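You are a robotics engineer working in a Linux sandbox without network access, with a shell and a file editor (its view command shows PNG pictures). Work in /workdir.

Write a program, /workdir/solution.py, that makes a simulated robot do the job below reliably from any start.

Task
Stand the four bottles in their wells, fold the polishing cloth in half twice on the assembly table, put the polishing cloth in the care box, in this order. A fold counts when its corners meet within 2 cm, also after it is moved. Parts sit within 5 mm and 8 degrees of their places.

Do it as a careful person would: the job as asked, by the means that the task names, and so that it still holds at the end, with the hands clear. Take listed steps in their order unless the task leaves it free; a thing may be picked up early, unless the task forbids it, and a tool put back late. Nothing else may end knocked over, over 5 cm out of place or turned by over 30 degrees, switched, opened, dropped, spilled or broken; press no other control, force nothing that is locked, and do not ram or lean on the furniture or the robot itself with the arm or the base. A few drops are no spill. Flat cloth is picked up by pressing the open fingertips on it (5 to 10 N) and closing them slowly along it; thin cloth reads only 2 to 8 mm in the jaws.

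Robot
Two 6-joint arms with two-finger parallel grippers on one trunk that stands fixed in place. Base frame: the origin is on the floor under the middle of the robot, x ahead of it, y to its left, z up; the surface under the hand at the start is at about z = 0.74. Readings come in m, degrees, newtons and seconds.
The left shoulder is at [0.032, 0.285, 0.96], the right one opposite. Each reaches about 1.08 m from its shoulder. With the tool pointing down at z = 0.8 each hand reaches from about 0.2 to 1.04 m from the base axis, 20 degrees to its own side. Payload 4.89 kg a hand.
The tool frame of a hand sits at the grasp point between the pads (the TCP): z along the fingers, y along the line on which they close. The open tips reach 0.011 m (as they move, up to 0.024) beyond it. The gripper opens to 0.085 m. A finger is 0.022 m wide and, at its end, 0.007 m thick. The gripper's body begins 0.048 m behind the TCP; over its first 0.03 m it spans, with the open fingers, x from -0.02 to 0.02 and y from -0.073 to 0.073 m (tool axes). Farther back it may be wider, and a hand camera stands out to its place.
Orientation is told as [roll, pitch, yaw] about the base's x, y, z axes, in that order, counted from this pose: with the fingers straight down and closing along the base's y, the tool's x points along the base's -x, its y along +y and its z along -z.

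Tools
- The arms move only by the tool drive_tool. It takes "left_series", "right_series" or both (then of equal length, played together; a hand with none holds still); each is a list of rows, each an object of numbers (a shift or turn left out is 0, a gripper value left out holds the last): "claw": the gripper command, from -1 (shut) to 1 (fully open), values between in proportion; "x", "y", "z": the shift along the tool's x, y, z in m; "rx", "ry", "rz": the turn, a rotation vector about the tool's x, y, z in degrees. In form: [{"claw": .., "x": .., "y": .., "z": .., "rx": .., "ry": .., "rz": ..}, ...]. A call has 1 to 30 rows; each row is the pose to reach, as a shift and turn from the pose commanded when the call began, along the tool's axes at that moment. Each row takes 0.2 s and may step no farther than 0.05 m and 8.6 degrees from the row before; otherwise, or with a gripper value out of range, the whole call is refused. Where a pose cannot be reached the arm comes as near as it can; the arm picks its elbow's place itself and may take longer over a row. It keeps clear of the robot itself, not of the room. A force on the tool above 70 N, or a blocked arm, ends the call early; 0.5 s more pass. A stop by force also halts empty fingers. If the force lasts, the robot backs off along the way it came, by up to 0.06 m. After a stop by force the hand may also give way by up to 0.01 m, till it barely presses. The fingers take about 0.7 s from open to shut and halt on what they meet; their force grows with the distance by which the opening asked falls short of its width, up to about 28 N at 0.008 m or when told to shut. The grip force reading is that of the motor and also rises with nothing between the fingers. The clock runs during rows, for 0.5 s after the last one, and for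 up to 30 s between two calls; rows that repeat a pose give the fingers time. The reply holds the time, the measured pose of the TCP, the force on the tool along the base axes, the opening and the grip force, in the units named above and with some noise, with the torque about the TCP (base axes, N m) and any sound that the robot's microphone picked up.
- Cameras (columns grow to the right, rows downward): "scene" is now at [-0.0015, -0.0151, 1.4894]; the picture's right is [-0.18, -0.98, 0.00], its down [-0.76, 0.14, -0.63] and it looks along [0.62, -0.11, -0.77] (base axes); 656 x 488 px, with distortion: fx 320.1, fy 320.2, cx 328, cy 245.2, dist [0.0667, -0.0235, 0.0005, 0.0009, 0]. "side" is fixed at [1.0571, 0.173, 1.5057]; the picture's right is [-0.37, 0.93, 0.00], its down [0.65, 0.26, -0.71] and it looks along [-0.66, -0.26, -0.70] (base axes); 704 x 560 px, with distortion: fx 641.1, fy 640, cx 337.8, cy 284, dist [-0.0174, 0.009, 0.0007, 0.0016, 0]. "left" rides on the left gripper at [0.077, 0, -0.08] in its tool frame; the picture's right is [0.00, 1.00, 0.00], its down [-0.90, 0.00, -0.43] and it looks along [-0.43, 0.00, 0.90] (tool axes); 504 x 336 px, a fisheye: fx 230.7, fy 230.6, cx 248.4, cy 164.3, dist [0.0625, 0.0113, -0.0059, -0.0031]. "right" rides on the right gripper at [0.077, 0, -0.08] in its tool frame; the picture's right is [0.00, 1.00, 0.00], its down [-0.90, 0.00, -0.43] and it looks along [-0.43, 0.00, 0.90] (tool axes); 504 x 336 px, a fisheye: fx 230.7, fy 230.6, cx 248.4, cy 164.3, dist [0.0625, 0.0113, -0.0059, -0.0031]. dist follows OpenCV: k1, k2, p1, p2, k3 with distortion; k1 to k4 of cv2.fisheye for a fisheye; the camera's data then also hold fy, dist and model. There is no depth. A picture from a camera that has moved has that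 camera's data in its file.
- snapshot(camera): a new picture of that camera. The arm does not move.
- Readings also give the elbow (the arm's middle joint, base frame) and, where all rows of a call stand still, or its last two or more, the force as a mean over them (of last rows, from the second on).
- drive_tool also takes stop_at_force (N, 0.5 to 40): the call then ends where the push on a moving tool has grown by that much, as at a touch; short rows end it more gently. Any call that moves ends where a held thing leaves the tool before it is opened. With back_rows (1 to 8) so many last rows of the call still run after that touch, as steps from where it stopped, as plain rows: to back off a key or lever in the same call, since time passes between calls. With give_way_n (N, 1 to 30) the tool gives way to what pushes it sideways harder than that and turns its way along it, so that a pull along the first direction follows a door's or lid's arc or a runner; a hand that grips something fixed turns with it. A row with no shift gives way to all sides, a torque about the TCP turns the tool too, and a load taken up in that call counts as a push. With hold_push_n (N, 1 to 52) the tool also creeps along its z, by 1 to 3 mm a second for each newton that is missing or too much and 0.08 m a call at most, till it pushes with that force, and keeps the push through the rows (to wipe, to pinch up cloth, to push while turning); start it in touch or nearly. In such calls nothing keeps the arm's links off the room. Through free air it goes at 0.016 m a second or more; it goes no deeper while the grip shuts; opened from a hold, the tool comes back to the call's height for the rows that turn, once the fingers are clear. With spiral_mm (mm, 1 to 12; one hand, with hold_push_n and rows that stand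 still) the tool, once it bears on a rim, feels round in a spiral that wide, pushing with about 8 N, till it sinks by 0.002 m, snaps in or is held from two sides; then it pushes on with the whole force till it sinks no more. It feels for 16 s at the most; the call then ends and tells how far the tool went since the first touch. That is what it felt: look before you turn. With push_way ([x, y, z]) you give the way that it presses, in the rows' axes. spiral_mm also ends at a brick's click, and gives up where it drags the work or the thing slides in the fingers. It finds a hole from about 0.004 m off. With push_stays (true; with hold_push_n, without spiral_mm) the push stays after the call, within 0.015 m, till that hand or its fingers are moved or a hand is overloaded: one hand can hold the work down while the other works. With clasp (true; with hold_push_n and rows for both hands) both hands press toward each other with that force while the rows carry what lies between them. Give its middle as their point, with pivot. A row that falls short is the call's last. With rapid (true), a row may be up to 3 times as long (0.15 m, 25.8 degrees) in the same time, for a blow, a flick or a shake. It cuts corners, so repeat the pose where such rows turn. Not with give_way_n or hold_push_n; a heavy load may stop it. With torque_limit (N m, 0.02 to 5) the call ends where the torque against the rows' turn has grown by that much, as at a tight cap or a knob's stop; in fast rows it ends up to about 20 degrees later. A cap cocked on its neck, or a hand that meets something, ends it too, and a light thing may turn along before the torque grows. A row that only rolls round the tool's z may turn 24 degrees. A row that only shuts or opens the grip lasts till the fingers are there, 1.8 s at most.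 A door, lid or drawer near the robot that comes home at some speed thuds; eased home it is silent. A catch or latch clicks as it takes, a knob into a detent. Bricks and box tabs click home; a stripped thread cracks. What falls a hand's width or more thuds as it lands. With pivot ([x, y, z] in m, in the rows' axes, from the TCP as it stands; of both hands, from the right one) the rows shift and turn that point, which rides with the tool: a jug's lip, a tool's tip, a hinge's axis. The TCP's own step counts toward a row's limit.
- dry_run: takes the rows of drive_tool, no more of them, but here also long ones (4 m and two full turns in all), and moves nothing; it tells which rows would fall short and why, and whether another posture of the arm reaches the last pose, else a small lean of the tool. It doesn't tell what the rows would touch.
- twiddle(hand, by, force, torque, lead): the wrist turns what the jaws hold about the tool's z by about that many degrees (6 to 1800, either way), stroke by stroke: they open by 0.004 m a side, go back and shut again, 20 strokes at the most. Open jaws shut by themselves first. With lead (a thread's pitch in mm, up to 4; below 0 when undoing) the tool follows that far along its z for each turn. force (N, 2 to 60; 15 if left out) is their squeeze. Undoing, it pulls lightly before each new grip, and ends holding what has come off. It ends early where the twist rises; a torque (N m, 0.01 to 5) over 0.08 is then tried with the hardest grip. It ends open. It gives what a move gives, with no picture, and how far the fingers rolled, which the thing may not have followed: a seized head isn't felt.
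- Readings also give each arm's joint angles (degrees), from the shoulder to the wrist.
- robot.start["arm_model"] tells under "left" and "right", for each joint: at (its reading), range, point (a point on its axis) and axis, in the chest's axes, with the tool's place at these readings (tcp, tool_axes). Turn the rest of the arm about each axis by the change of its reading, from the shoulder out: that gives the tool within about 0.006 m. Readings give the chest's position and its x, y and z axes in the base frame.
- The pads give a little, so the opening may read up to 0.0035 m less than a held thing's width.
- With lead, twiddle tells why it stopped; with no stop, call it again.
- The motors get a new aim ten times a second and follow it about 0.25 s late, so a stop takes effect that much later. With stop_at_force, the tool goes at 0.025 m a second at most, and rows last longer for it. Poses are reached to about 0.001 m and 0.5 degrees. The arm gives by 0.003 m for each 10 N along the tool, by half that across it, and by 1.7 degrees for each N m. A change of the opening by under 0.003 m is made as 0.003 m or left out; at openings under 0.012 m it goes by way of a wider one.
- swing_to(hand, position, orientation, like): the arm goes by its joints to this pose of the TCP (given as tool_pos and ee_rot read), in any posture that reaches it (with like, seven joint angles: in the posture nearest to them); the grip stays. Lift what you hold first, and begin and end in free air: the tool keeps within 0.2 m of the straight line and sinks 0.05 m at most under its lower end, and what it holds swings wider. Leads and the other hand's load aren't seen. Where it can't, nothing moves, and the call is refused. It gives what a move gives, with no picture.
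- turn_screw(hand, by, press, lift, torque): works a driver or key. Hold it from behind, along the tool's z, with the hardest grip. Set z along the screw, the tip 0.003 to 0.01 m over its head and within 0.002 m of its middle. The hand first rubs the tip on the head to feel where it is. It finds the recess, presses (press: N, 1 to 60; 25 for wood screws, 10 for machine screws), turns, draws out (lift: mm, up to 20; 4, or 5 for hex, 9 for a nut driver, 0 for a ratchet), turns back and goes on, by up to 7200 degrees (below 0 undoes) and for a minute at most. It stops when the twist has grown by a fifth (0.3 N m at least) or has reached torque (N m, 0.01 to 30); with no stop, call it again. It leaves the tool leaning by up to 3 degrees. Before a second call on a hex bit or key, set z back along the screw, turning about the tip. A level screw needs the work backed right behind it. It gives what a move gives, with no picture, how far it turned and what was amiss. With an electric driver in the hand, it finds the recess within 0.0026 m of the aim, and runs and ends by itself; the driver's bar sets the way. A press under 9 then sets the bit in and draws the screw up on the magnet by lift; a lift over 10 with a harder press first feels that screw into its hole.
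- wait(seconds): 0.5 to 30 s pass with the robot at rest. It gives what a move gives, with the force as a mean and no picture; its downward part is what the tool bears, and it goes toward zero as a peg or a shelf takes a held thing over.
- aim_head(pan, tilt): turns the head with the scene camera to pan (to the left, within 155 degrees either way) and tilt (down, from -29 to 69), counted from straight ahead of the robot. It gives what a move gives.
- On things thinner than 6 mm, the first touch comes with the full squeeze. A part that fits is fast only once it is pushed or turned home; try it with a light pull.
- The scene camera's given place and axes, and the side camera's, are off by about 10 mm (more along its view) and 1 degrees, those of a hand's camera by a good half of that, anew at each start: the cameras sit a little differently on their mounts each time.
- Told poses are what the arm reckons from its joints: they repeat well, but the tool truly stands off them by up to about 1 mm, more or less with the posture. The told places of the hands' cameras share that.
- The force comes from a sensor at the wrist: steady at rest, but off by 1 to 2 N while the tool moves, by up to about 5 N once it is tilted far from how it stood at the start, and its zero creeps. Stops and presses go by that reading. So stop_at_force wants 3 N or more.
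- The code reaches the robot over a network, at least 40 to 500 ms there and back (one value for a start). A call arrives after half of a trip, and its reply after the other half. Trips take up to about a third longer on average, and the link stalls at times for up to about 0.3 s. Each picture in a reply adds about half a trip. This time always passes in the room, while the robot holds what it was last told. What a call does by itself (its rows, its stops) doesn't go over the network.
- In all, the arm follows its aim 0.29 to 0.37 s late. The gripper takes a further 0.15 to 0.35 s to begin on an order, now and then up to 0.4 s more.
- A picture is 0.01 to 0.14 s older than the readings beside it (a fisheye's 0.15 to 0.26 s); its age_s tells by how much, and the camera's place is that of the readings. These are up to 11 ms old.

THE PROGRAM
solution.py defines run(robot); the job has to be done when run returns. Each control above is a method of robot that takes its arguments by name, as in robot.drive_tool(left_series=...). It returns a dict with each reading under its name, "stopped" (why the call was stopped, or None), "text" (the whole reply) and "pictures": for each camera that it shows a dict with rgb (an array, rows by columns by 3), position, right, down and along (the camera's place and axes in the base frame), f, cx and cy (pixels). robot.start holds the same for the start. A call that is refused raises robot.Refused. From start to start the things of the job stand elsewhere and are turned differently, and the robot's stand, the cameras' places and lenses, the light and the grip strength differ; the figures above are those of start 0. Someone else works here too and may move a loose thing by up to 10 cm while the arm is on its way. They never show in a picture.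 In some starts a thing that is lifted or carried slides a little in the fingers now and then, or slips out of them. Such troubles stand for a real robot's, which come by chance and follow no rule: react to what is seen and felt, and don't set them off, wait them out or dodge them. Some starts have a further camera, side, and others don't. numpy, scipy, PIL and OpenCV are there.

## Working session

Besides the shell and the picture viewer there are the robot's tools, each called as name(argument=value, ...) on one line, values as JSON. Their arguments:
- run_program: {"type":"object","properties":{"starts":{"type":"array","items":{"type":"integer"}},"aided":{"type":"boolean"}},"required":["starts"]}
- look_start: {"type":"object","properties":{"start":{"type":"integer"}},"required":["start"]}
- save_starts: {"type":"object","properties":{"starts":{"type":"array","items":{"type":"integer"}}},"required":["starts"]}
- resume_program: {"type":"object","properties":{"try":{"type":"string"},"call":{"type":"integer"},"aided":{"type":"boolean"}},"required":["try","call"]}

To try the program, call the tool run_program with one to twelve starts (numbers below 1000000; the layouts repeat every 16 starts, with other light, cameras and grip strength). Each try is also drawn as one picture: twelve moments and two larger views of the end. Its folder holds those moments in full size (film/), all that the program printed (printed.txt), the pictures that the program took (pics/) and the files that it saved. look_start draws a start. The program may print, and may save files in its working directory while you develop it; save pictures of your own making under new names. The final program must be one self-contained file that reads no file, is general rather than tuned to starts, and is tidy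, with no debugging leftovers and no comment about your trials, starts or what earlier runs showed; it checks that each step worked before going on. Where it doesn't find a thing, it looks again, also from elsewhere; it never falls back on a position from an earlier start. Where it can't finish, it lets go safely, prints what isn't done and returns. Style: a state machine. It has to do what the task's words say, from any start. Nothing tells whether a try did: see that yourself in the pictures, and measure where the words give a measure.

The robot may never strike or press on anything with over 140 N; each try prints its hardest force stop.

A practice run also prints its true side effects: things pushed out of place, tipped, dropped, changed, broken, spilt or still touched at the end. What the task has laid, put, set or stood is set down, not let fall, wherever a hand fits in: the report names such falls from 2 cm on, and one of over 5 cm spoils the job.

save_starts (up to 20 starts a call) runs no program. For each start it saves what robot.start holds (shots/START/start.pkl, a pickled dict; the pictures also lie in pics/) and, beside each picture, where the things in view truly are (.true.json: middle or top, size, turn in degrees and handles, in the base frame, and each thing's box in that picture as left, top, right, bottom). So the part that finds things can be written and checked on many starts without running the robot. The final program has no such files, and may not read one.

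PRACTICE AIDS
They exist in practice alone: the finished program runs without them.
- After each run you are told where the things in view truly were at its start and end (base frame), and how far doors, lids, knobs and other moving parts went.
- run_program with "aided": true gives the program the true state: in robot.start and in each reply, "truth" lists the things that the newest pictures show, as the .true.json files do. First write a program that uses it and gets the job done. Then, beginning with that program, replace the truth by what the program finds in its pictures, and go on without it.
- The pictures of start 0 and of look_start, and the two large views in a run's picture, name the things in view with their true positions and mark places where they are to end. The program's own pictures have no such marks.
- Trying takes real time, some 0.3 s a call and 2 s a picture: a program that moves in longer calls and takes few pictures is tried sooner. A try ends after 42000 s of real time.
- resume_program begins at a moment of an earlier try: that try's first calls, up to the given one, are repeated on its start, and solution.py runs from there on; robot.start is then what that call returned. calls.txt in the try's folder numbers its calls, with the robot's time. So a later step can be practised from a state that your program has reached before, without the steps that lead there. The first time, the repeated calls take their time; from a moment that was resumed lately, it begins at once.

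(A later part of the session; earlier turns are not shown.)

```bash
cd /workdir; cat src/80_job.py
```

```text
# ---------------------------------------------------------------- the job

MOST_STEPS, MOST_TROUBLES = 110, 10
PARK = {LEFT: (np.array([0.42, 0.5, 1.05]), rpy()), RIGHT: (np.array([0.45, -0.4, 1.05]), rpy())}
FIRST_LOOKS = [{LEFT: (np.array([x, 0.2, 1.08]), rpy(0, pitch, 0)), RIGHT: (np.array([x, -0.25, 1.08]), rpy(0, pitch, 0))}
               for x, pitch in ((0.6, 20), (0.5, 10), (0.68, 30))]


class Handling:
    """What the states share: the robot, what is known of the room, and ways to look and to get about."""

    def __init__(self, robot):
        self.rig, self.room = Rig(robot), Room()
        self.kind = self.grasp = self.held = None
        self.cloth_at = self.outline = self.corners = None
        self.folds, self.lower, self.pinching, self.layered, self.stowed = 0, [], [], False, False
        self.overview, self.tries = [], collections.Counter()

    def travel(self, arm, goal, opening=None, pause=0):
        """Take the hand, and a bottle that it holds, over what is in the way to the goal."""
        rig = self.rig
        load = self.held if arm is RIGHT else None
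        width = max(rig.width(arm), opening or 0.0)
        way = route(self.room, arm, rig.told[arm], goal, width, load)
        if way is None:
            middle = at(arm.base + 0.62 * unit((goal[0] - arm.base) * [1, 1, 0]), 1.02)
            middle = middle, arm.rolled(middle, -UP, arm.roll(*goal))
            first = route(self.room, arm, rig.told[arm], middle, width, load, gap=0.004)
            second = route(self.room, arm, middle, goal, width, load, gap=0.004)
            if first is None or second is None:
                raise Trouble(f"no free way for the {arm.name} hand")
            way = first + second
        rig.go({arm: [(*pose, None) for pose in way[:-1]] + [(*goal, opening)]}, pause=pause)

    def glide(self, goals, opening=None):
        """Take empty hands high over the table to their goals, and let them come to rest."""
        rig = self.rig
        rig.go({arm: [(at(position, max(position[2], CRUISE)), frame, width)
                      for (position, frame), width in ((rig.told[arm], None), (goal, opening))] + [goal]
                for arm, goal in goals.items()}, pause=1)

    def look(self, arm, spot, height, pitch=22.0):
        """A shot from about this height over the spot, or from as near to there as the arm reaches."""
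        frame = rpy(0, pitch, 0)
        self.glide({arm: within_reach(arm, at(spot, height) - frame @ CAMERA_AT, frame)}, OPEN)
        return self.rig.shot(arm)

    def find_bottles(self, shots, kinds):
        """Update these bottles from the shots; one that isn't seen is forgotten."""
        room = self.room
        for kind in kinds:
            room.bottles.pop(kind.name, None)
        for kind in kinds:
            bottle = find_bottle(shots, kind, room)
            if bottle is not None:
                room.bottles[kind.name] = bottle

    def look_over_table(self):
        """Look over the table from several places and find the box, the bottles and the cloth."""
        room = self.room
        side = room.box.point(-0.116, 0.22, 0.0)
        shots = [self.look(RIGHT, side + shift, 1.1) for shift in ([-0.06, 0.04, 0], [0.2, 0.02, 0], [0.1, -0.17, 0])]
        self.locate_box(shots)
        room.map_cloth(shots)
        self.find_bottles(shots, KINDS)
        for shift in ([-0.15, 0.0, 0], [0.0, 0.3, 0], [0.3, 0.15, 0], [0.0, -0.35, 0]):
            missing = [kind for kind in KINDS if kind.name not in room.bottles]
            if missing:
                shots += [self.look(RIGHT, side + shift + offset, 1.08) for offset in ([0, 0, 0], [0.08, -0.08, 0])]
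                self.find_bottles(shots[-3:], missing)
        room.map_table(shots + self.overview[1:])
        room.map_cloth(shots)

    def locate_box(self, shots):
        """Fit the box by its empty wells or, if they are not where they were, search for it anew."""
        room = self.room
        empty = [kind for kind in KINDS if not self.placed(kind)]
        bottles = [room.bottles[kind.name] for kind in KINDS if kind not in empty]
        box, share = refine_box(shots, room.box, empty, bottles) if empty else (room.box, 0.0)
        if share < 0.6:
            box = find_box(shots, bottles)
            if box is None:
                raise Trouble("the care box is not seen")
            if empty:
                box = refine_box(shots, box, empty, bottles)[0]
            elif np.linalg.norm(box.origin - room.box.origin) < 0.012:
                box = room.box
        if not any(room.bottles):
            room.board = box
        room.box = box

    def placed(self, kind):
        return kind.name in self.room.bottles and self.room.box.holds(self.room.bottles[kind.name])

    def bottles_stand(self, shot):
        """Whether each bottle stands in its well, by the shot or, where that leaves a doubt, by a wider look."""
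        room = self.room
        if not all(rate_bottle([Evidence(shot, kind, room.others(kind))], Bottle(kind, room.box.well(kind), UP)).match > 0.3
                   for kind in KINDS):
            self.look_over_table()
        return all(map(self.placed, KINDS))

    def check_hold(self):
        """See that the bottle is in the fingers and, if it has slid there, how it now sits."""
        rig, held = self.rig, self.held
        if abs(rig.width(RIGHT) - 2 * held.kind.radius + 0.001) > 0.0045:
            raise Trouble(f"the {held.kind.name} bottle is not held by its body")
        found = find_held(rig.shot(RIGHT, in_tool_frame(rig.picture(RIGHT))), held)
        if found.match > 0.6 and (np.linalg.norm(found.foot - held.foot) > 0.008 or angle(found.axis, held.axis) > 5):
            self.held = found

    def let_go(self, opening, retreat):
        """Open the right hand, and leave the bottle where it now is."""
        rig = self.rig
        self.room.bottles[self.kind.name] = from_tool(self.held, rig.pose(RIGHT))
        rig.grip({RIGHT: opening})
        self.held = None
        rig.go({RIGHT: [rig.shifted(RIGHT, shift) for shift in retreat]}, pause=1)


class BottleStates(Handling):

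    def calibrate(self):
        """Learn each hand camera's mount error and colour cast, and find the care box."""
        rig, room = self.rig, self.room
        for looks in FIRST_LOOKS:
            rig.go({arm: [(at(rig.told[arm][0], max(1.05, rig.told[arm][0][2])), rig.told[arm][1], OPEN), (*pose, OPEN)]
                    for arm, pose in looks.items()}, pause=2)
            pictures = {arm: rig.picture(arm) for arm in looks}
            for arm, picture in pictures.items():
                if rig.fix.get(arm) is None:
                    rig.fix[arm], rig.tint[arm] = calibrate_mount(picture), wood_tint(picture)
            if all(fix is not None for fix in rig.fix.values()):
                self.overview = [rig.shot(arm, pictures[arm]) for arm in (RIGHT, LEFT)]
                room.box = room.board = find_box(self.overview)
                if room.box is not None:
                    room.map_table(self.overview)
                    rig.go({LEFT: [PARK[LEFT]]})
                    return self.survey
        raise Trouble("the care box or the robot's own fingers are not seen")

    def survey(self):
        """Find out where everything is."""
        self.look_over_table()
        return self.choose_bottle

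    def choose_bottle(self):
        """Pick the bottle that is easiest to take next, standing ones first; after a miss, pick another way."""
        room = self.room
        left = [kind for kind in KINDS if not self.placed(kind)]
        if not left:
            return self.check_result if self.stowed else self.find_cloth
        choices = []
        for kind in left:
            if kind.name in room.bottles:
                ways, misses = grasps(room, room.bottles[kind.name]), max(0, self.tries[kind] - 1)
                for grasp in ways[2 * misses % max(len(ways), 1):][:6]:
                    direct = grasp.slant == 0 or grasp.slant < 90 and upright_place(room, grasp.held, grasp.pose)
                    merit = grasp.merit + 0.02 * (grasp.slant == 0) + 0.03 * bool(direct) + 0.05 * kind.height
                    choices.append((merit - 0.02 * misses, kind, grasp))
                    if direct:
                        break
        if not choices:
            return self.make_room
        _, self.kind, self.grasp = max(choices, key=lambda choice: choice[0])
        return self.take_bottle

    def make_room(self):
        """Where the fingers fit beside no bottle, slide a lying one away from what hems it in."""
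        rig, room = self.rig, self.room
        slide = best_slide(room, [kind for kind in KINDS if kind.name in room.bottles and not self.placed(kind)])
        if slide is None:
            raise Trouble("no bottle that is left is seen within reach")
        self.kind, (position, frame), shift = slide
        bottle = room.bottles[self.kind.name]
        self.travel(RIGHT, (position + 0.06 * UP, frame), 1.5 * self.kind.radius, pause=3)
        seen = self.see_bottle(bottle)
        if seen is not None:
            position = position + (seen.middle - bottle.middle) * [1, 1, 0]
            rig.go({RIGHT: [(position + 0.012 * UP, frame)]})
            idle = rig.force(RIGHT)[2]
            if rig.move({RIGHT: [(position - 0.006 * UP, frame)]}, step=0.004, stop_at_force=3):
                rig.press({RIGHT: idle + 7.0})
                rig.go({RIGHT: [rig.shifted(RIGHT, shift)]}, step=0.008, pause=1)
            rig.move({RIGHT: [rig.shifted(RIGHT, 0.06 * UP)]}, step=0.02)
        return self.survey

    def see_bottle(self, bottle):
        """The bottle as the right hand sees it from close by; None if it or another one has moved."""
        shot = self.rig.shot(RIGHT)
        evidence = [Evidence(shot, bottle.kind, self.room.others(bottle.kind))]
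        seen = rate_bottle(evidence, bottle) if 8 < bottle.tilt < 82 else settle_bottle(evidence, bottle)
        moved = seen.match < 0.5 or np.linalg.norm(seen.middle - bottle.middle) > 0.012 or self.others_moved(shot)
        return None if moved else seen

    def take_bottle(self):
        """Look at the bottle from right over it, then grip and lift it."""
        rig, room, kind, grasp = self.rig, self.room, self.kind, self.grasp
        self.tries[kind] += 1
        bottle = room.bottles[kind.name]
        top = bottle.place(np.vstack([kind.body, kind.cap]))[:, 2].max()
        hover = at(grasp.pose[0], top + 0.05), grasp.pose[1]
        self.travel(RIGHT, hover, grasp.width, pause=3)
        seen = self.see_bottle(bottle)
        if seen is None:
            return self.survey
        room.bottles[kind.name] = seen
        frame = turn_onto(bottle.axis, seen.axis) @ grasp.pose[1]
        position = pose_for(grasp.held, frame, seen.foot)[0]
        rig.go({RIGHT: [(at(position, top + 0.035), frame)]})
        if rig.move({RIGHT: [(position, frame)]}, step=0.02, stop_at_force=5):
            raise Trouble(f"the hand met something at the {kind.name} bottle")
        rig.grip({RIGHT: 0.0})
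        self.held, grasp.pose = grasp.held, (position, frame)
        rig.go({RIGHT: [rig.shifted(RIGHT, 0.035 * UP)]}, step=0.02, pause=1)
        self.check_hold()
        return self.insert_bottle if grasp.slant == 0 else self.set_bottle_down

    def others_moved(self, shot):
        """Whether a loose bottle that should show clearly in the shot is no longer there."""
        for other in self.room.others(self.kind):
            if not self.placed(other.kind) and np.linalg.norm(other.middle - shot.lens.place) < 0.3:
                evidence = Evidence(shot, other.kind, self.room.others(other.kind))
                shows = sample(evidence.known, shot.lens.project(other.place(other.kind.body))).mean()
                if shows > 0.8 and fit_bottle([evidence], other, np.eye(3)[:2], []).match < 0.2:
                    return True
        return False

    def set_bottle_down(self):
        """Stand the held bottle on a free spot or, failing that, lay it where it can be taken better."""
        rig, room = self.rig, self.room
        goal = upright_place(room, self.held, rig.told[RIGHT]) if self.grasp.slant < 90 else None
        upright = goal is not None
        goal = goal or lying_place(room, self.held, rig.told[RIGHT])
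        if goal is None:
            raise Trouble(f"no free place for the {self.kind.name} bottle")
        aim = from_tool(self.held, goal)
        self.travel(RIGHT, (goal[0] + 0.025 * UP, goal[1]), pause=1)
        self.check_hold()
        frame = turn_onto(goal[1] @ self.held.axis, aim.axis) @ goal[1]
        position = pose_for(self.held, frame, aim.foot)[0]
        rig.go({RIGHT: [(position + 0.012 * UP, frame)]}, step=0.02)
        rig.move({RIGHT: [(position - 0.006 * UP, frame)]}, step=0.004, stop_at_force=3)
        back = -0.05 * frame[:, 2]
        self.let_go(OPEN if upright else self.grasp.width, [back, back + 0.05 * UP])
        self.room.bottles[self.kind.name] = aim
        self.tries[self.kind] -= upright
        return self.choose_bottle

    def insert_bottle(self):
        """Carry the held bottle over its well, look at both, and lower it in."""
        rig, room, kind = self.rig, self.room, self.kind
        frame = well_frame(room, self.held, rig.told[RIGHT])
        if frame is None:
            raise Trouble(f"no room for the hand at the {kind.name} well")
        peek = room.box.well(kind, BLOCK_TOP + 0.075) - 0.03 * frame[:, 0]
        while clearance(room, RIGHT, pose_for(self.held, frame, peek), rig.width(RIGHT), kind, self.held) < 0.012:
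            peek = peek + 0.01 * UP
        self.travel(RIGHT, pose_for(self.held, frame, peek), pause=2)
        self.check_hold()
        shot = rig.shot(RIGHT)
        in_view = room.others(kind) + [from_tool(self.held, rig.pose(RIGHT))]
        empty = [k for k in KINDS if not self.placed(k)]
        box, share = refine_box([shot], room.box, empty, in_view)
        if share < 0.55:
            box = find_box([shot], in_view)
            if box is not None:
                box, share = refine_box([shot], box, empty, in_view)
            if share < 0.55:
                raise Trouble(f"the {kind.name} well is not seen")
        shift = box.well(kind) - room.box.well(kind)
        for other in room.others(kind):
            if self.placed(other.kind):
                room.bottles[other.kind.name] = Bottle(other.kind, box.well(other.kind), UP)
        room.box = box
        if np.linalg.norm(shift) > 0.008:
            return self.insert_bottle
        well = refine_box([shot], box, [kind], in_view, spans=(1.5,))[0].well(kind)
        frame = turn_onto(frame @ self.held.axis, UP) @ frame
        rig.go({RIGHT: [pose_for(self.held, frame, at(well, z)) for z in (peek[2], BLOCK_TOP + 0.009)]}, pause=2)
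        rig.trim(RIGHT)
        self.lower_into_well()
        top = BOX_FLOOR + kind.height
        self.let_go(2 * kind.radius + 0.009, [(max(top, BOX_FLOOR + 0.124) + 0.045 - rig.told[RIGHT][0][2]) * UP])
        return self.check_well

    def lower_into_well(self):
        """Go down till the bottle stands on the box's floor; where it meets the rim, feel on which side."""
        rig = self.rig
        idle = rig.force(RIGHT), rig.moment(RIGHT)
        for attempt in range(6):
            foot = from_tool(self.held, rig.pose(RIGHT)).foot
            rig.move({RIGHT: [rig.shifted(RIGHT, (BOX_FLOOR - 0.006 - foot[2]) * UP)]}, step=0.005, stop_at_force=5)
            foot = from_tool(self.held, rig.pose(RIGHT)).foot
            if foot[2] < BOX_FLOOR + 0.005:
                return
            rig.move({RIGHT: [rig.shifted(RIGHT, -0.0025 * UP)]}, pause=2)
            force, moment = rig.force(RIGHT) - idle[0], rig.moment(RIGHT) - idle[1]
            lever = foot - rig.pose(RIGHT)[0]
            if force[2] > 2 and foot[2] < BLOCK_TOP - 0.012 and np.hypot(*force[:2]) < 0.3 * force[2]:
                return
            if foot[2] > BLOCK_TOP - 0.012 and force[2] > 2:
                away = unit(np.cross(moment - np.cross(lever, force), UP))
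                rig.go({RIGHT: [rig.shifted(RIGHT, 0.006 * UP), rig.shifted(RIGHT, 0.006 * UP + 0.002 * away)]})
            else:
                rig.move({RIGHT: [rig.shifted(RIGHT, np.clip(force * [1, 1, 0] * 0.0002, -0.0015, 0.0015))]})
        raise Trouble(f"the {self.kind.name} bottle does not go into its well")

    def check_well(self):
        """See from above that the bottle stands in its well."""
        room, kind = self.room, self.kind
        evidence = [Evidence(self.rig.shot(RIGHT), kind, room.others(kind))]
        room.bottles[kind.name] = rate_bottle(evidence, Bottle(kind, room.box.well(kind), UP))
        return self.choose_bottle if room.bottles[kind.name].match > 0.35 else self.survey
```

```bash
cd /workdir; grep -n "inspect_cloth" runs/071_start40/printed.txt | head -1; awk '/inspect_cloth/{f=1} f' runs/071_start40/printed.txt | cut -c1-260
```

```text
46:[  471 real, t 123.5, call 77, pic 27] inspect_cloth 
[  471 real, t 123.5, call 77, pic 27] inspect_cloth 
    seen None area 0.0178 CLOTH (618 40 4) (584 -60 2) (465 23 4) (671 -80 11) open 0.21 top 0.823
[  485 real, t 127.5, call 80, pic 29] spread_cloth 
    pinch call 87 pic 31 l(474 8 24)F(-2.7 0.3 8.5)w4.8 r(653 -72 24)F(-0.3 -0.4 6.4)w2.7 CLOTH (618 40 3) (584 -60 2) (462 25 7) (672 -77 12) open 0.19 top 0.821
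    carry call 88 pic 31 l(373 91 350)F(0.4 -0.4 -0.4)w4.4 r(374 -100 349)F(-0.3 0.0 -0.2)w2.7 CLOTH (342 -136 68) (304 96 82) (373 110 333) (374 -119 336) open 0.17 top 1.109
      play {'stop_at_force': 3} l(374 129 351)F(0.4 0.0 -0.2)w4.1 r(374 -137 348)F(0.2 0.2 -0.1)w2.7 stopped in row 10 (left hand): the force on the tool changed by as muc
    carry call 90 pic 31 l(730 126 33)F(-0.1 -0.3 0.4)w4.1 r(730 -139 33)F(-0.2 -0.3 0.0)w2.7 CLOTH (473 -196 3) (451 127 3) (730 133 26) (731 -158 20) open 0.84 top 0.794
    release call 92 pic 31  CLOTH (473 -196 3) (451 126 3) (765 146 3) (781 -172 3) open 1.00 top 0.749
[  686 real, t 151.0, call 92, pic 31] inspect_cloth 
    seen ('(475 -192) (782 -171) (768 148) (450 127)', array([308., 320., 318., 320.])) area 0.0986 CLOTH (473 -196 3) (451 126 3) (765 146 3) (781 -172 3) open 1.00 top 0.749
[  695 real, t 153.1, call 95, pic 33] first_fold 
    pinch call 102 pic 35 l(758 100 26)F(-1.7 -1.2 10.2)w5.1 r(769 -126 26)F(-0.5 -0.2 10.0)w4.8 CLOTH (485 -196 3) (469 125 3) (764 139 20) (789 -161 9) open 0.94 top 0.765
    carry call 103 pic 35 l(614 94 141)F(0.7 -0.2 -0.4)w4.1 r(627 -132 141)F(-0.3 -0.4 -0.9)w4.1 CLOTH (485 -196 3) (469 125 3) (617 138 134) (651 -167 133) open 0.56 top 0.875
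    carry call 106 pic 37 l(489 88 34)F(1.2 -0.6 -0.4)w4.1 r(493 -142 33)F(-0.8 -1.1 -1.6)w4.1 CLOTH (485 -196 3) (469 125 3) (494 125 38) (517 -176 37) open 0.50 top 0.778
  == fold1 c2-c1 [2. 6. 7.] c3-c0 [-6. 12.  9.] max 13 CLOTH (485 -196 3) (469 125 3) (471 131 10) (479 -184 12) open 0.53 top 0.762
    lower [array([470., 127.]), array([ 486., -195.])]
[  935 real, t 179.7, call 108, pic 37] inspect_cloth 
    seen ('(485 -195) (640 -174) (630 145) (473 135)', array([156., 319., 157., 330.])) area 0.0520 CLOTH (485 -196 3) (469 125 3) (471 131 10) (479 -184 12) open 0.53 top 0.762
[  945 real, t 181.8, call 111, pic 39] second_fold 
    pinch call 119 pic 40 l(539 -170 30)F(-0.6 0.6 3.3)w2.4 CLOTH (485 -197 3) (469 121 3) (471 127 9) (485 -189 21) open 0.53 top 0.765
  == fold1 c2-c1 [2. 6. 6.] c3-c0 [ 0.  8. 18.] max 8 CLOTH (485 -197 3) (469 121 3) (471 127 9) (485 -189 21) open 0.53 top 0.765
second_fold: the fingers have not all the layers of the cloth's edge
[ 1034 real, t 196.6, call 119, pic 40] recover 
[ 1034 real, t 196.6, call 119, pic 40] free_hands 
[ 1050 real, t 197.7, call 120, pic 40] put_cloth_down 
[ 1079 real, t 201.3, call 122, pic 40] find_cloth 
[ 1098 real, t 204.2, call 125, pic 42] inspect_cloth 
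    seen ('(484 -198) (639 -180) (629 141) (473 131)', array([156., 321., 156., 328.])) area 0.0516 CLOTH (485 -197 3) (469 121 3) (471 127 9) (482 -189 12) open 0.53 top 0.763
[ 1112 real, t 208.2, call 128, pic 44] second_fold 
      play {} l(541 -176 33)F(-0.7 -8.7 19.3)w50.3 the left hand fell short
    pinch call 136 pic 45 l(540 -172 31)F(0.5 -0.1 1.1)w2.4 CLOTH (485 -197 3) (469 119 3) (471 125 9) (484 -191 23) open 0.52 top 0.765
  == fold1 c2-c1 [2. 6. 6.] c3-c0 [-1.  6. 20.] max 6 CLOTH (485 -197 3) (469 119 3) (471 125 9) (484 -191 23) open 0.52 top 0.765
second_fold: the fingers have not all the layers of the cloth's edge
[ 1183 real, t 222.9, call 136, pic 45] recover 
[ 1183 real, t 222.9, call 136, pic 45] free_hands 
[ 1201 real, t 224.1, call 137, pic 45] put_cloth_down 
[ 1228 real, t 227.6, call 139, pic 45] find_cloth 
[ 1241 real, t 230.5, call 142, pic 47] inspect_cloth 
    seen ('(479 -195) (639 -183) (631 140) (473 129)', array([160., 323., 158., 323.])) area 0.0519 CLOTH (485 -197 3) (469 119 3) (471 125 9) (480 -192 12) open 0.53 top 0.763
[ 1256 real, t 234.5, call 145, pic 49] second_fold 
    pinch call 153 pic 50 l(541 -170 28)F(-1.5 -0.9 16.5)w11.2 CLOTH (487 -197 3) (470 111 3) (472 117 9) (488 -197 9) open 0.51 top 0.767
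    carry call 154 pic 50 l(538 -39 134)F(0.9 -0.2 -0.4)w3.7 CLOTH (485 -197 3) (470 110 3) (472 116 9) (502 -85 124) open 0.42 top 0.870
    carry call 156 pic 51 l(535 98 39)F(1.8 0.7 -0.5)w3.7 CLOTH (425 -85 4) (470 110 3) (472 116 9) (497 54 51) open 0.36 top 0.791
  == fold2 c3-c1 [13.  7. 12.] c3-c2 [11.  1.  7.] c2-c1 [2. 6. 5.] max 15 CLOTH (424 -85 4) (470 110 3) (472 116 8) (483 117 15) open 0.37 top 0.781
    lower [array([472., 121.])]
[ 1510 real, t 261.8, call 158, pic 51] inspect_cloth 
    seen None area 0.0347 CLOTH (424 -85 4) (470 110 3) (472 116 8) (483 117 15) open 0.37 top 0.781
[ 1528 real, t 266.0, call 161, pic 53] drag_cloth 
   DEV STOP
[ 1528 real, t 266.0, call 161, pic 53] finish 
[ 1528 real, t 266.0, call 161, pic 53] free_hands 
Not done: the cloth is not folded twice; the cloth is not in the care box
```

```bash
cd /workdir; cat dev/vr.py; sed -n 1,188p src/50_box.py
```

```text
# raw crops: vr.py COLS run:pic ...
import sys; sys.path.insert(0,'/workdir/dev')
from data import *
S=lib(); ims=[]
for a in sys.argv[2:]:
    run,n=a.split(':'); run=glob.glob(f'/workdir/runs/{run}*')[0].split('/')[-1]
    sh,t,l=rshot(S,run,int(n)); k=2
    g=np.percentile(sh.rgb[...,1],97)
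    im=cv2.resize(np.clip(sh.rgb*245/g,0,255).astype(np.uint8)[...,::-1],None,fx=k,fy=k,interpolation=cv2.INTER_CUBIC)
    c=tr(t or [],'polishing cloth')
    if c:
        for i,p in enumerate(c['own_corners']):
            u=tuple(int(round(v)) for v in (sh.lens.project(np.array(p))+0.5)*k-0.5); cv2.circle(im,u,2,(0,0,255),-1); cv2.putText(im,str(i),(u[0]+4,u[1]-4),0,0.5,(0,0,255))
    im=im[:480,180:-180].copy(); cv2.putText(im,a,(10,25),0,0.8,(255,0,0),2); ims.append(im)
show(ims,int(sys.argv[1]),min(648,1950//int(sys.argv[1])))
# ---------------------------------------------------------------- the care box and the room

BOARD_TOP, BOX_FLOOR, BLOCK_TOP, BOX_RIM = TABLE + 0.012, TABLE + 0.016, TABLE + 0.043, TABLE + 0.057
BOX_HALF_WIDTH = 0.112
# Each well's place along the block, from the block's middle, and its radius.
WELLS = {"filler": (-0.0857, 0.0154), "polish": (-0.0358, 0.0184),
         "cleaner": (0.0221, 0.0264), "sealer": (0.0821, 0.0219)}


class Box:
    """The care box. Its origin is the middle of the well block; x runs from the open floor toward the block."""

    def __init__(self, origin, yaw):
        self.origin, self.yaw, self.axes = at(origin, 0.0), yaw, turn(UP, yaw)

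    def point(self, x, y, z):
        return self.origin + self.axes @ np.array([x, y, z])

    def local(self, points):
        return (points - self.origin) @ self.axes

    def well(self, kind, z=BOX_FLOOR):
        return self.point(0.0, WELLS[kind.name][0], z)

    @property
    def floor(self):
        return self.point(-0.152, 0.0, BOX_FLOOR)

    def outside(self, points):
        """Level distance from the box's outer walls; below zero inside."""
        q = self.local(points)
        return corner_distance(np.abs(q[..., 0] + 0.116) - 0.155, np.abs(q[..., 1]) - 0.115)

    def off_board(self, points):
        """Level distance from the board that carries the box; below zero over it."""
        q = self.local(points)
        return corner_distance(np.abs(q[..., 0] + 0.116) - 0.16, np.abs(q[..., 1] - 0.055) - 0.18)

    def distance(self, points):
        q, side, z = self.local(points), self.outside(points), points[..., 2]
        return np.minimum.reduce([
            corner_distance(np.abs(side + 0.0015) - 0.0015, z - BOX_RIM), corner_distance(side, z - BOX_FLOOR),
            corner_distance(np.abs(q[..., 0]) - 0.036, np.abs(q[..., 1]) - BOX_HALF_WIDTH, z - BLOCK_TOP)])

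    def holds(self, bottle):
        """Whether the bottle stands in its own well."""
        off = bottle.foot - self.well(bottle.kind)
        return bottle.tilt < 8 and np.hypot(*off[:2]) < 0.006 and abs(off[2]) < 0.009


def find_box(shots, bottles=()):
    """Search the shots for the dark block, and for the cardboard floor on one side of it."""
    grid = Grid((0.65, -0.2), (0.42, 0.6), 0.004)
    slate, seen = level_map(shots, "slate", grid, BLOCK_TOP, bottles)
    card, _ = level_map(shots, "card", grid, BOX_FLOOR, bottles)
    dark = ((2 * slate - 1) * seen).astype(np.float32)
    offsets = Grid((0, 0), 0.14, grid.cell).points(0.0)
    floor = Grid((-0.152, 0), 0.09, 0.01).points(0.0)
    best, box = 0.45, None
    for yaw in range(-90, 90, 3):
        q = offsets @ turn(UP, yaw)
        edge = corner_distance(np.abs(q[..., 0]) - 0.036, np.abs(q[..., 1]) - BOX_HALF_WIDTH)
        pattern = np.where(edge < 0, 1.0, np.where(edge < 0.016, -1.0, 0.0))
        for y, radius in WELLS.values():
            pattern[np.hypot(q[..., 0], np.abs(q[..., 1]) - abs(y)) < radius] = 0.0
        fit = cv2.filter2D(dark, -1, (pattern / np.abs(pattern).sum()).astype(np.float32),
                           borderType=cv2.BORDER_CONSTANT)
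        _, value, _, uv = cv2.minMaxLoc(fit)
        for way in (yaw, wrap(yaw + 180)):
            guess = Box(grid.xy(uv), way)
            total = value + 0.5 * (sample(card, grid.uv(guess.origin + floor @ guess.axes.T)).mean() - 0.7)
            if total > best:
                best, box = total, guess
    return box


def refine_box(shots, guess, kinds, bottles=(), spans=(5.0, 3.0, 2.0)):
    """Fit the rims of these empty wells. Gives the box and the share of the seen rims that it explains."""
    ring = np.array([heading(a) for a in range(0, 360, 8)])
    rims = np.vstack([ring * WELLS[k.name][1] + [0, WELLS[k.name][0], BLOCK_TOP] for k in kinds])
    outs = np.vstack([ring] * len(kinds))
    spread = np.array([0.01, 0.01, 0.002 if len(shots) > 1 else 0.0002, 3.0 if len(kinds) > 1 else 0.1])
    images = [np.where(shot.known * ~silhouette_mask(shot.lens, bottles) > 0,
                       shot.rgb @ np.float32([-0.6, 0.3, 1.0]), np.float32(np.nan)) for shot in shots]

    def placed(y, points):
        return guess.origin + y[:3] + points @ turn(UP, guess.yaw + y[3]).T

    x, share = np.zeros(4), 0.0
    for span in spans:
        marks, seen = [], 0
        for shot, image in zip(shots, images):
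            uv = shot.lens.project(placed(x, rims))
            out = shot.lens.project(placed(x, rims + 1e-4 * outs)) - uv
            out /= np.linalg.norm(out, axis=1)[:, None]
            offset, strength = find_edges(image, uv, out, span)
            seen += np.isfinite(sample(image, uv[:, None] + out[:, None] * [[-span - 1], [span + 1]], np.nan)).all(1).sum()
            good = strength > 0.3
            marks.append((shot.lens, rims[good], (uv + offset[:, None] * out)[good], out[good]))

        def misfit(y):
            return np.concatenate([((lens.project(placed(y, points)) - edge) * out).sum(1)
                                   for lens, points, edge, out in marks if len(points)] + [y / spread])

        fit = least_squares(misfit, x, loss="cauchy", f_scale=0.5, x_scale=spread, max_nfev=30)
        x, share = fit.x, (np.abs(fit.fun[:-4]) < 0.8).sum() / max(seen, 25)
    return Box(guess.origin + x[:3], guess.yaw + x[3]), share


def disc(radius, cell):
    size = 2 * int(round(radius / cell)) + 1
    return cv2.getStructuringElement(cv2.MORPH_ELLIPSE, (size, size))


def largest_part(mask):
    labels, count = ndimage.label(mask)
    return labels == 1 + np.argmax(np.bincount(labels.ravel())[1:]) if count else mask


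class Room:
    """What is known of the table and the things on it."""

    def __init__(self):
        self.grid = Grid((0.7, 0.0), (0.5, 0.85), 0.005)
        self.box, self.board, self.bottles = None, None, {}
        self.table = np.zeros(self.grid.shape, bool)
        self.clutter = np.zeros(self.grid.shape, np.float32)
        self.cloth = np.zeros(self.grid.shape, np.float32)

    def others(self, kind):
        return [bottle for bottle in self.bottles.values() if bottle.kind is not kind]

    def map_table(self, shots):
        """Where the table is, and where things lie on it that are no part of the job."""
        grid, bottles = self.grid, list(self.bottles.values())
        wood, seen = level_map(shots, "wood", grid, TABLE, bottles)
        bare = cv2.morphologyEx((cv2.blur(wood, (3, 3)) > 0.6).astype(np.uint8), cv2.MORPH_OPEN, disc(0.02, grid.cell))
        bare = largest_part((bare > 0) | (self.box.outside(grid.points(TABLE)) < 0))
        table = np.zeros(grid.shape, np.uint8)
        cv2.fillConvexPoly(table, cv2.convexHull(np.argwhere(bare)[:, ::-1].astype(np.int32)), 1)
        self.table |= table > 0
        familiar = sum(level_map(shots, name, grid, TABLE, bottles)[0] for name in ("brown", "green"))
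        strange = self.table & seen & (familiar < 0.3) & (self.box.outside(grid.points(TABLE)) > 0.02)
        strange = cv2.morphologyEx(strange.astype(np.uint8), cv2.MORPH_OPEN, disc(0.015, grid.cell))
        self.clutter = self._mound(strange > 0, 0.15, 2.5)

    def map_cloth(self, shots):
        green, seen = level_map(shots, "green", self.grid, TABLE + 0.005, list(self.bottles.values()))
        outline = cv2.morphologyEx(np.where(seen, green > 0.7, self.cloth > 0.015).astype(np.uint8),
                                   cv2.MORPH_OPEN, disc(0.005, self.grid.cell))
        self.cloth = self._mound(largest_part((outline > 0) & self.table), 0.085, 1.3)

    def cloth_middle(self):
        cells = np.argwhere(self.cloth > 0)
        return at(self.grid.xy(cells.mean(0)[::-1]), 0.0) if len(cells) * self.grid.cell ** 2 > 0.004 else None

    def _mound(self, outline, top, slope):
        inward = ndimage.distance_transform_edt(outline) * self.grid.cell
        return (np.minimum(0.012 + slope * inward, top) * outline).astype(np.float32)

    def support(self, points):
        """The height at which a place rests things; nan well off the table."""
        near = ndimage.maximum_filter(self.table, 5)
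        z = np.where(self.board.off_board(points) < 0, BOARD_TOP, TABLE)
        z = np.where(self.box.outside(points) < 0, BOX_FLOOR, z)
        reachable = np.linalg.norm((points - RIGHT.base)[..., :2], axis=-1) < 1.05
        return np.where((self.at(near, points) > 0.5) & reachable, z, np.nan)

    def can_rest(self, bottle):
        """Whether a bottle could be in this pose: over the table, and neither afloat nor sunk into something."""
        lowest = bottle.place(bottle.kind.body)[:, 2].min()
        ceiling = BOX_RIM if self.box.outside(bottle.middle) < 0.03 else BOARD_TOP + self.at(self.cloth, bottle.middle)
        return (TABLE - 0.012 < lowest < ceiling + 0.012 and self.box.distance(bottle.middle) > -0.002
                and self.at(self.table, bottle.middle) > 0.5)

    def at(self, layer, points):
        return sample(np.asarray(layer, np.float32), self.grid.uv(points))

    def over(self, layer, points):
        """How far the points are above a mound."""
        height = self.at(layer, points)
        return np.where(height > 0.004, 0.7 * (points[..., 2] - TABLE - height), 1.0)

    def distance(self, points, skip=None):
        """Signed distance from all that is hard, but for the table and the bottle of the kind skip."""
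        parts = [corner_distance(self.board.off_board(points), points[..., 2] - BOARD_TOP),
                 self.box.distance(points), self.over(self.clutter, points)]
        return np.minimum.reduce(parts + [bottle.distance(points) for bottle in self.others(skip)])
```

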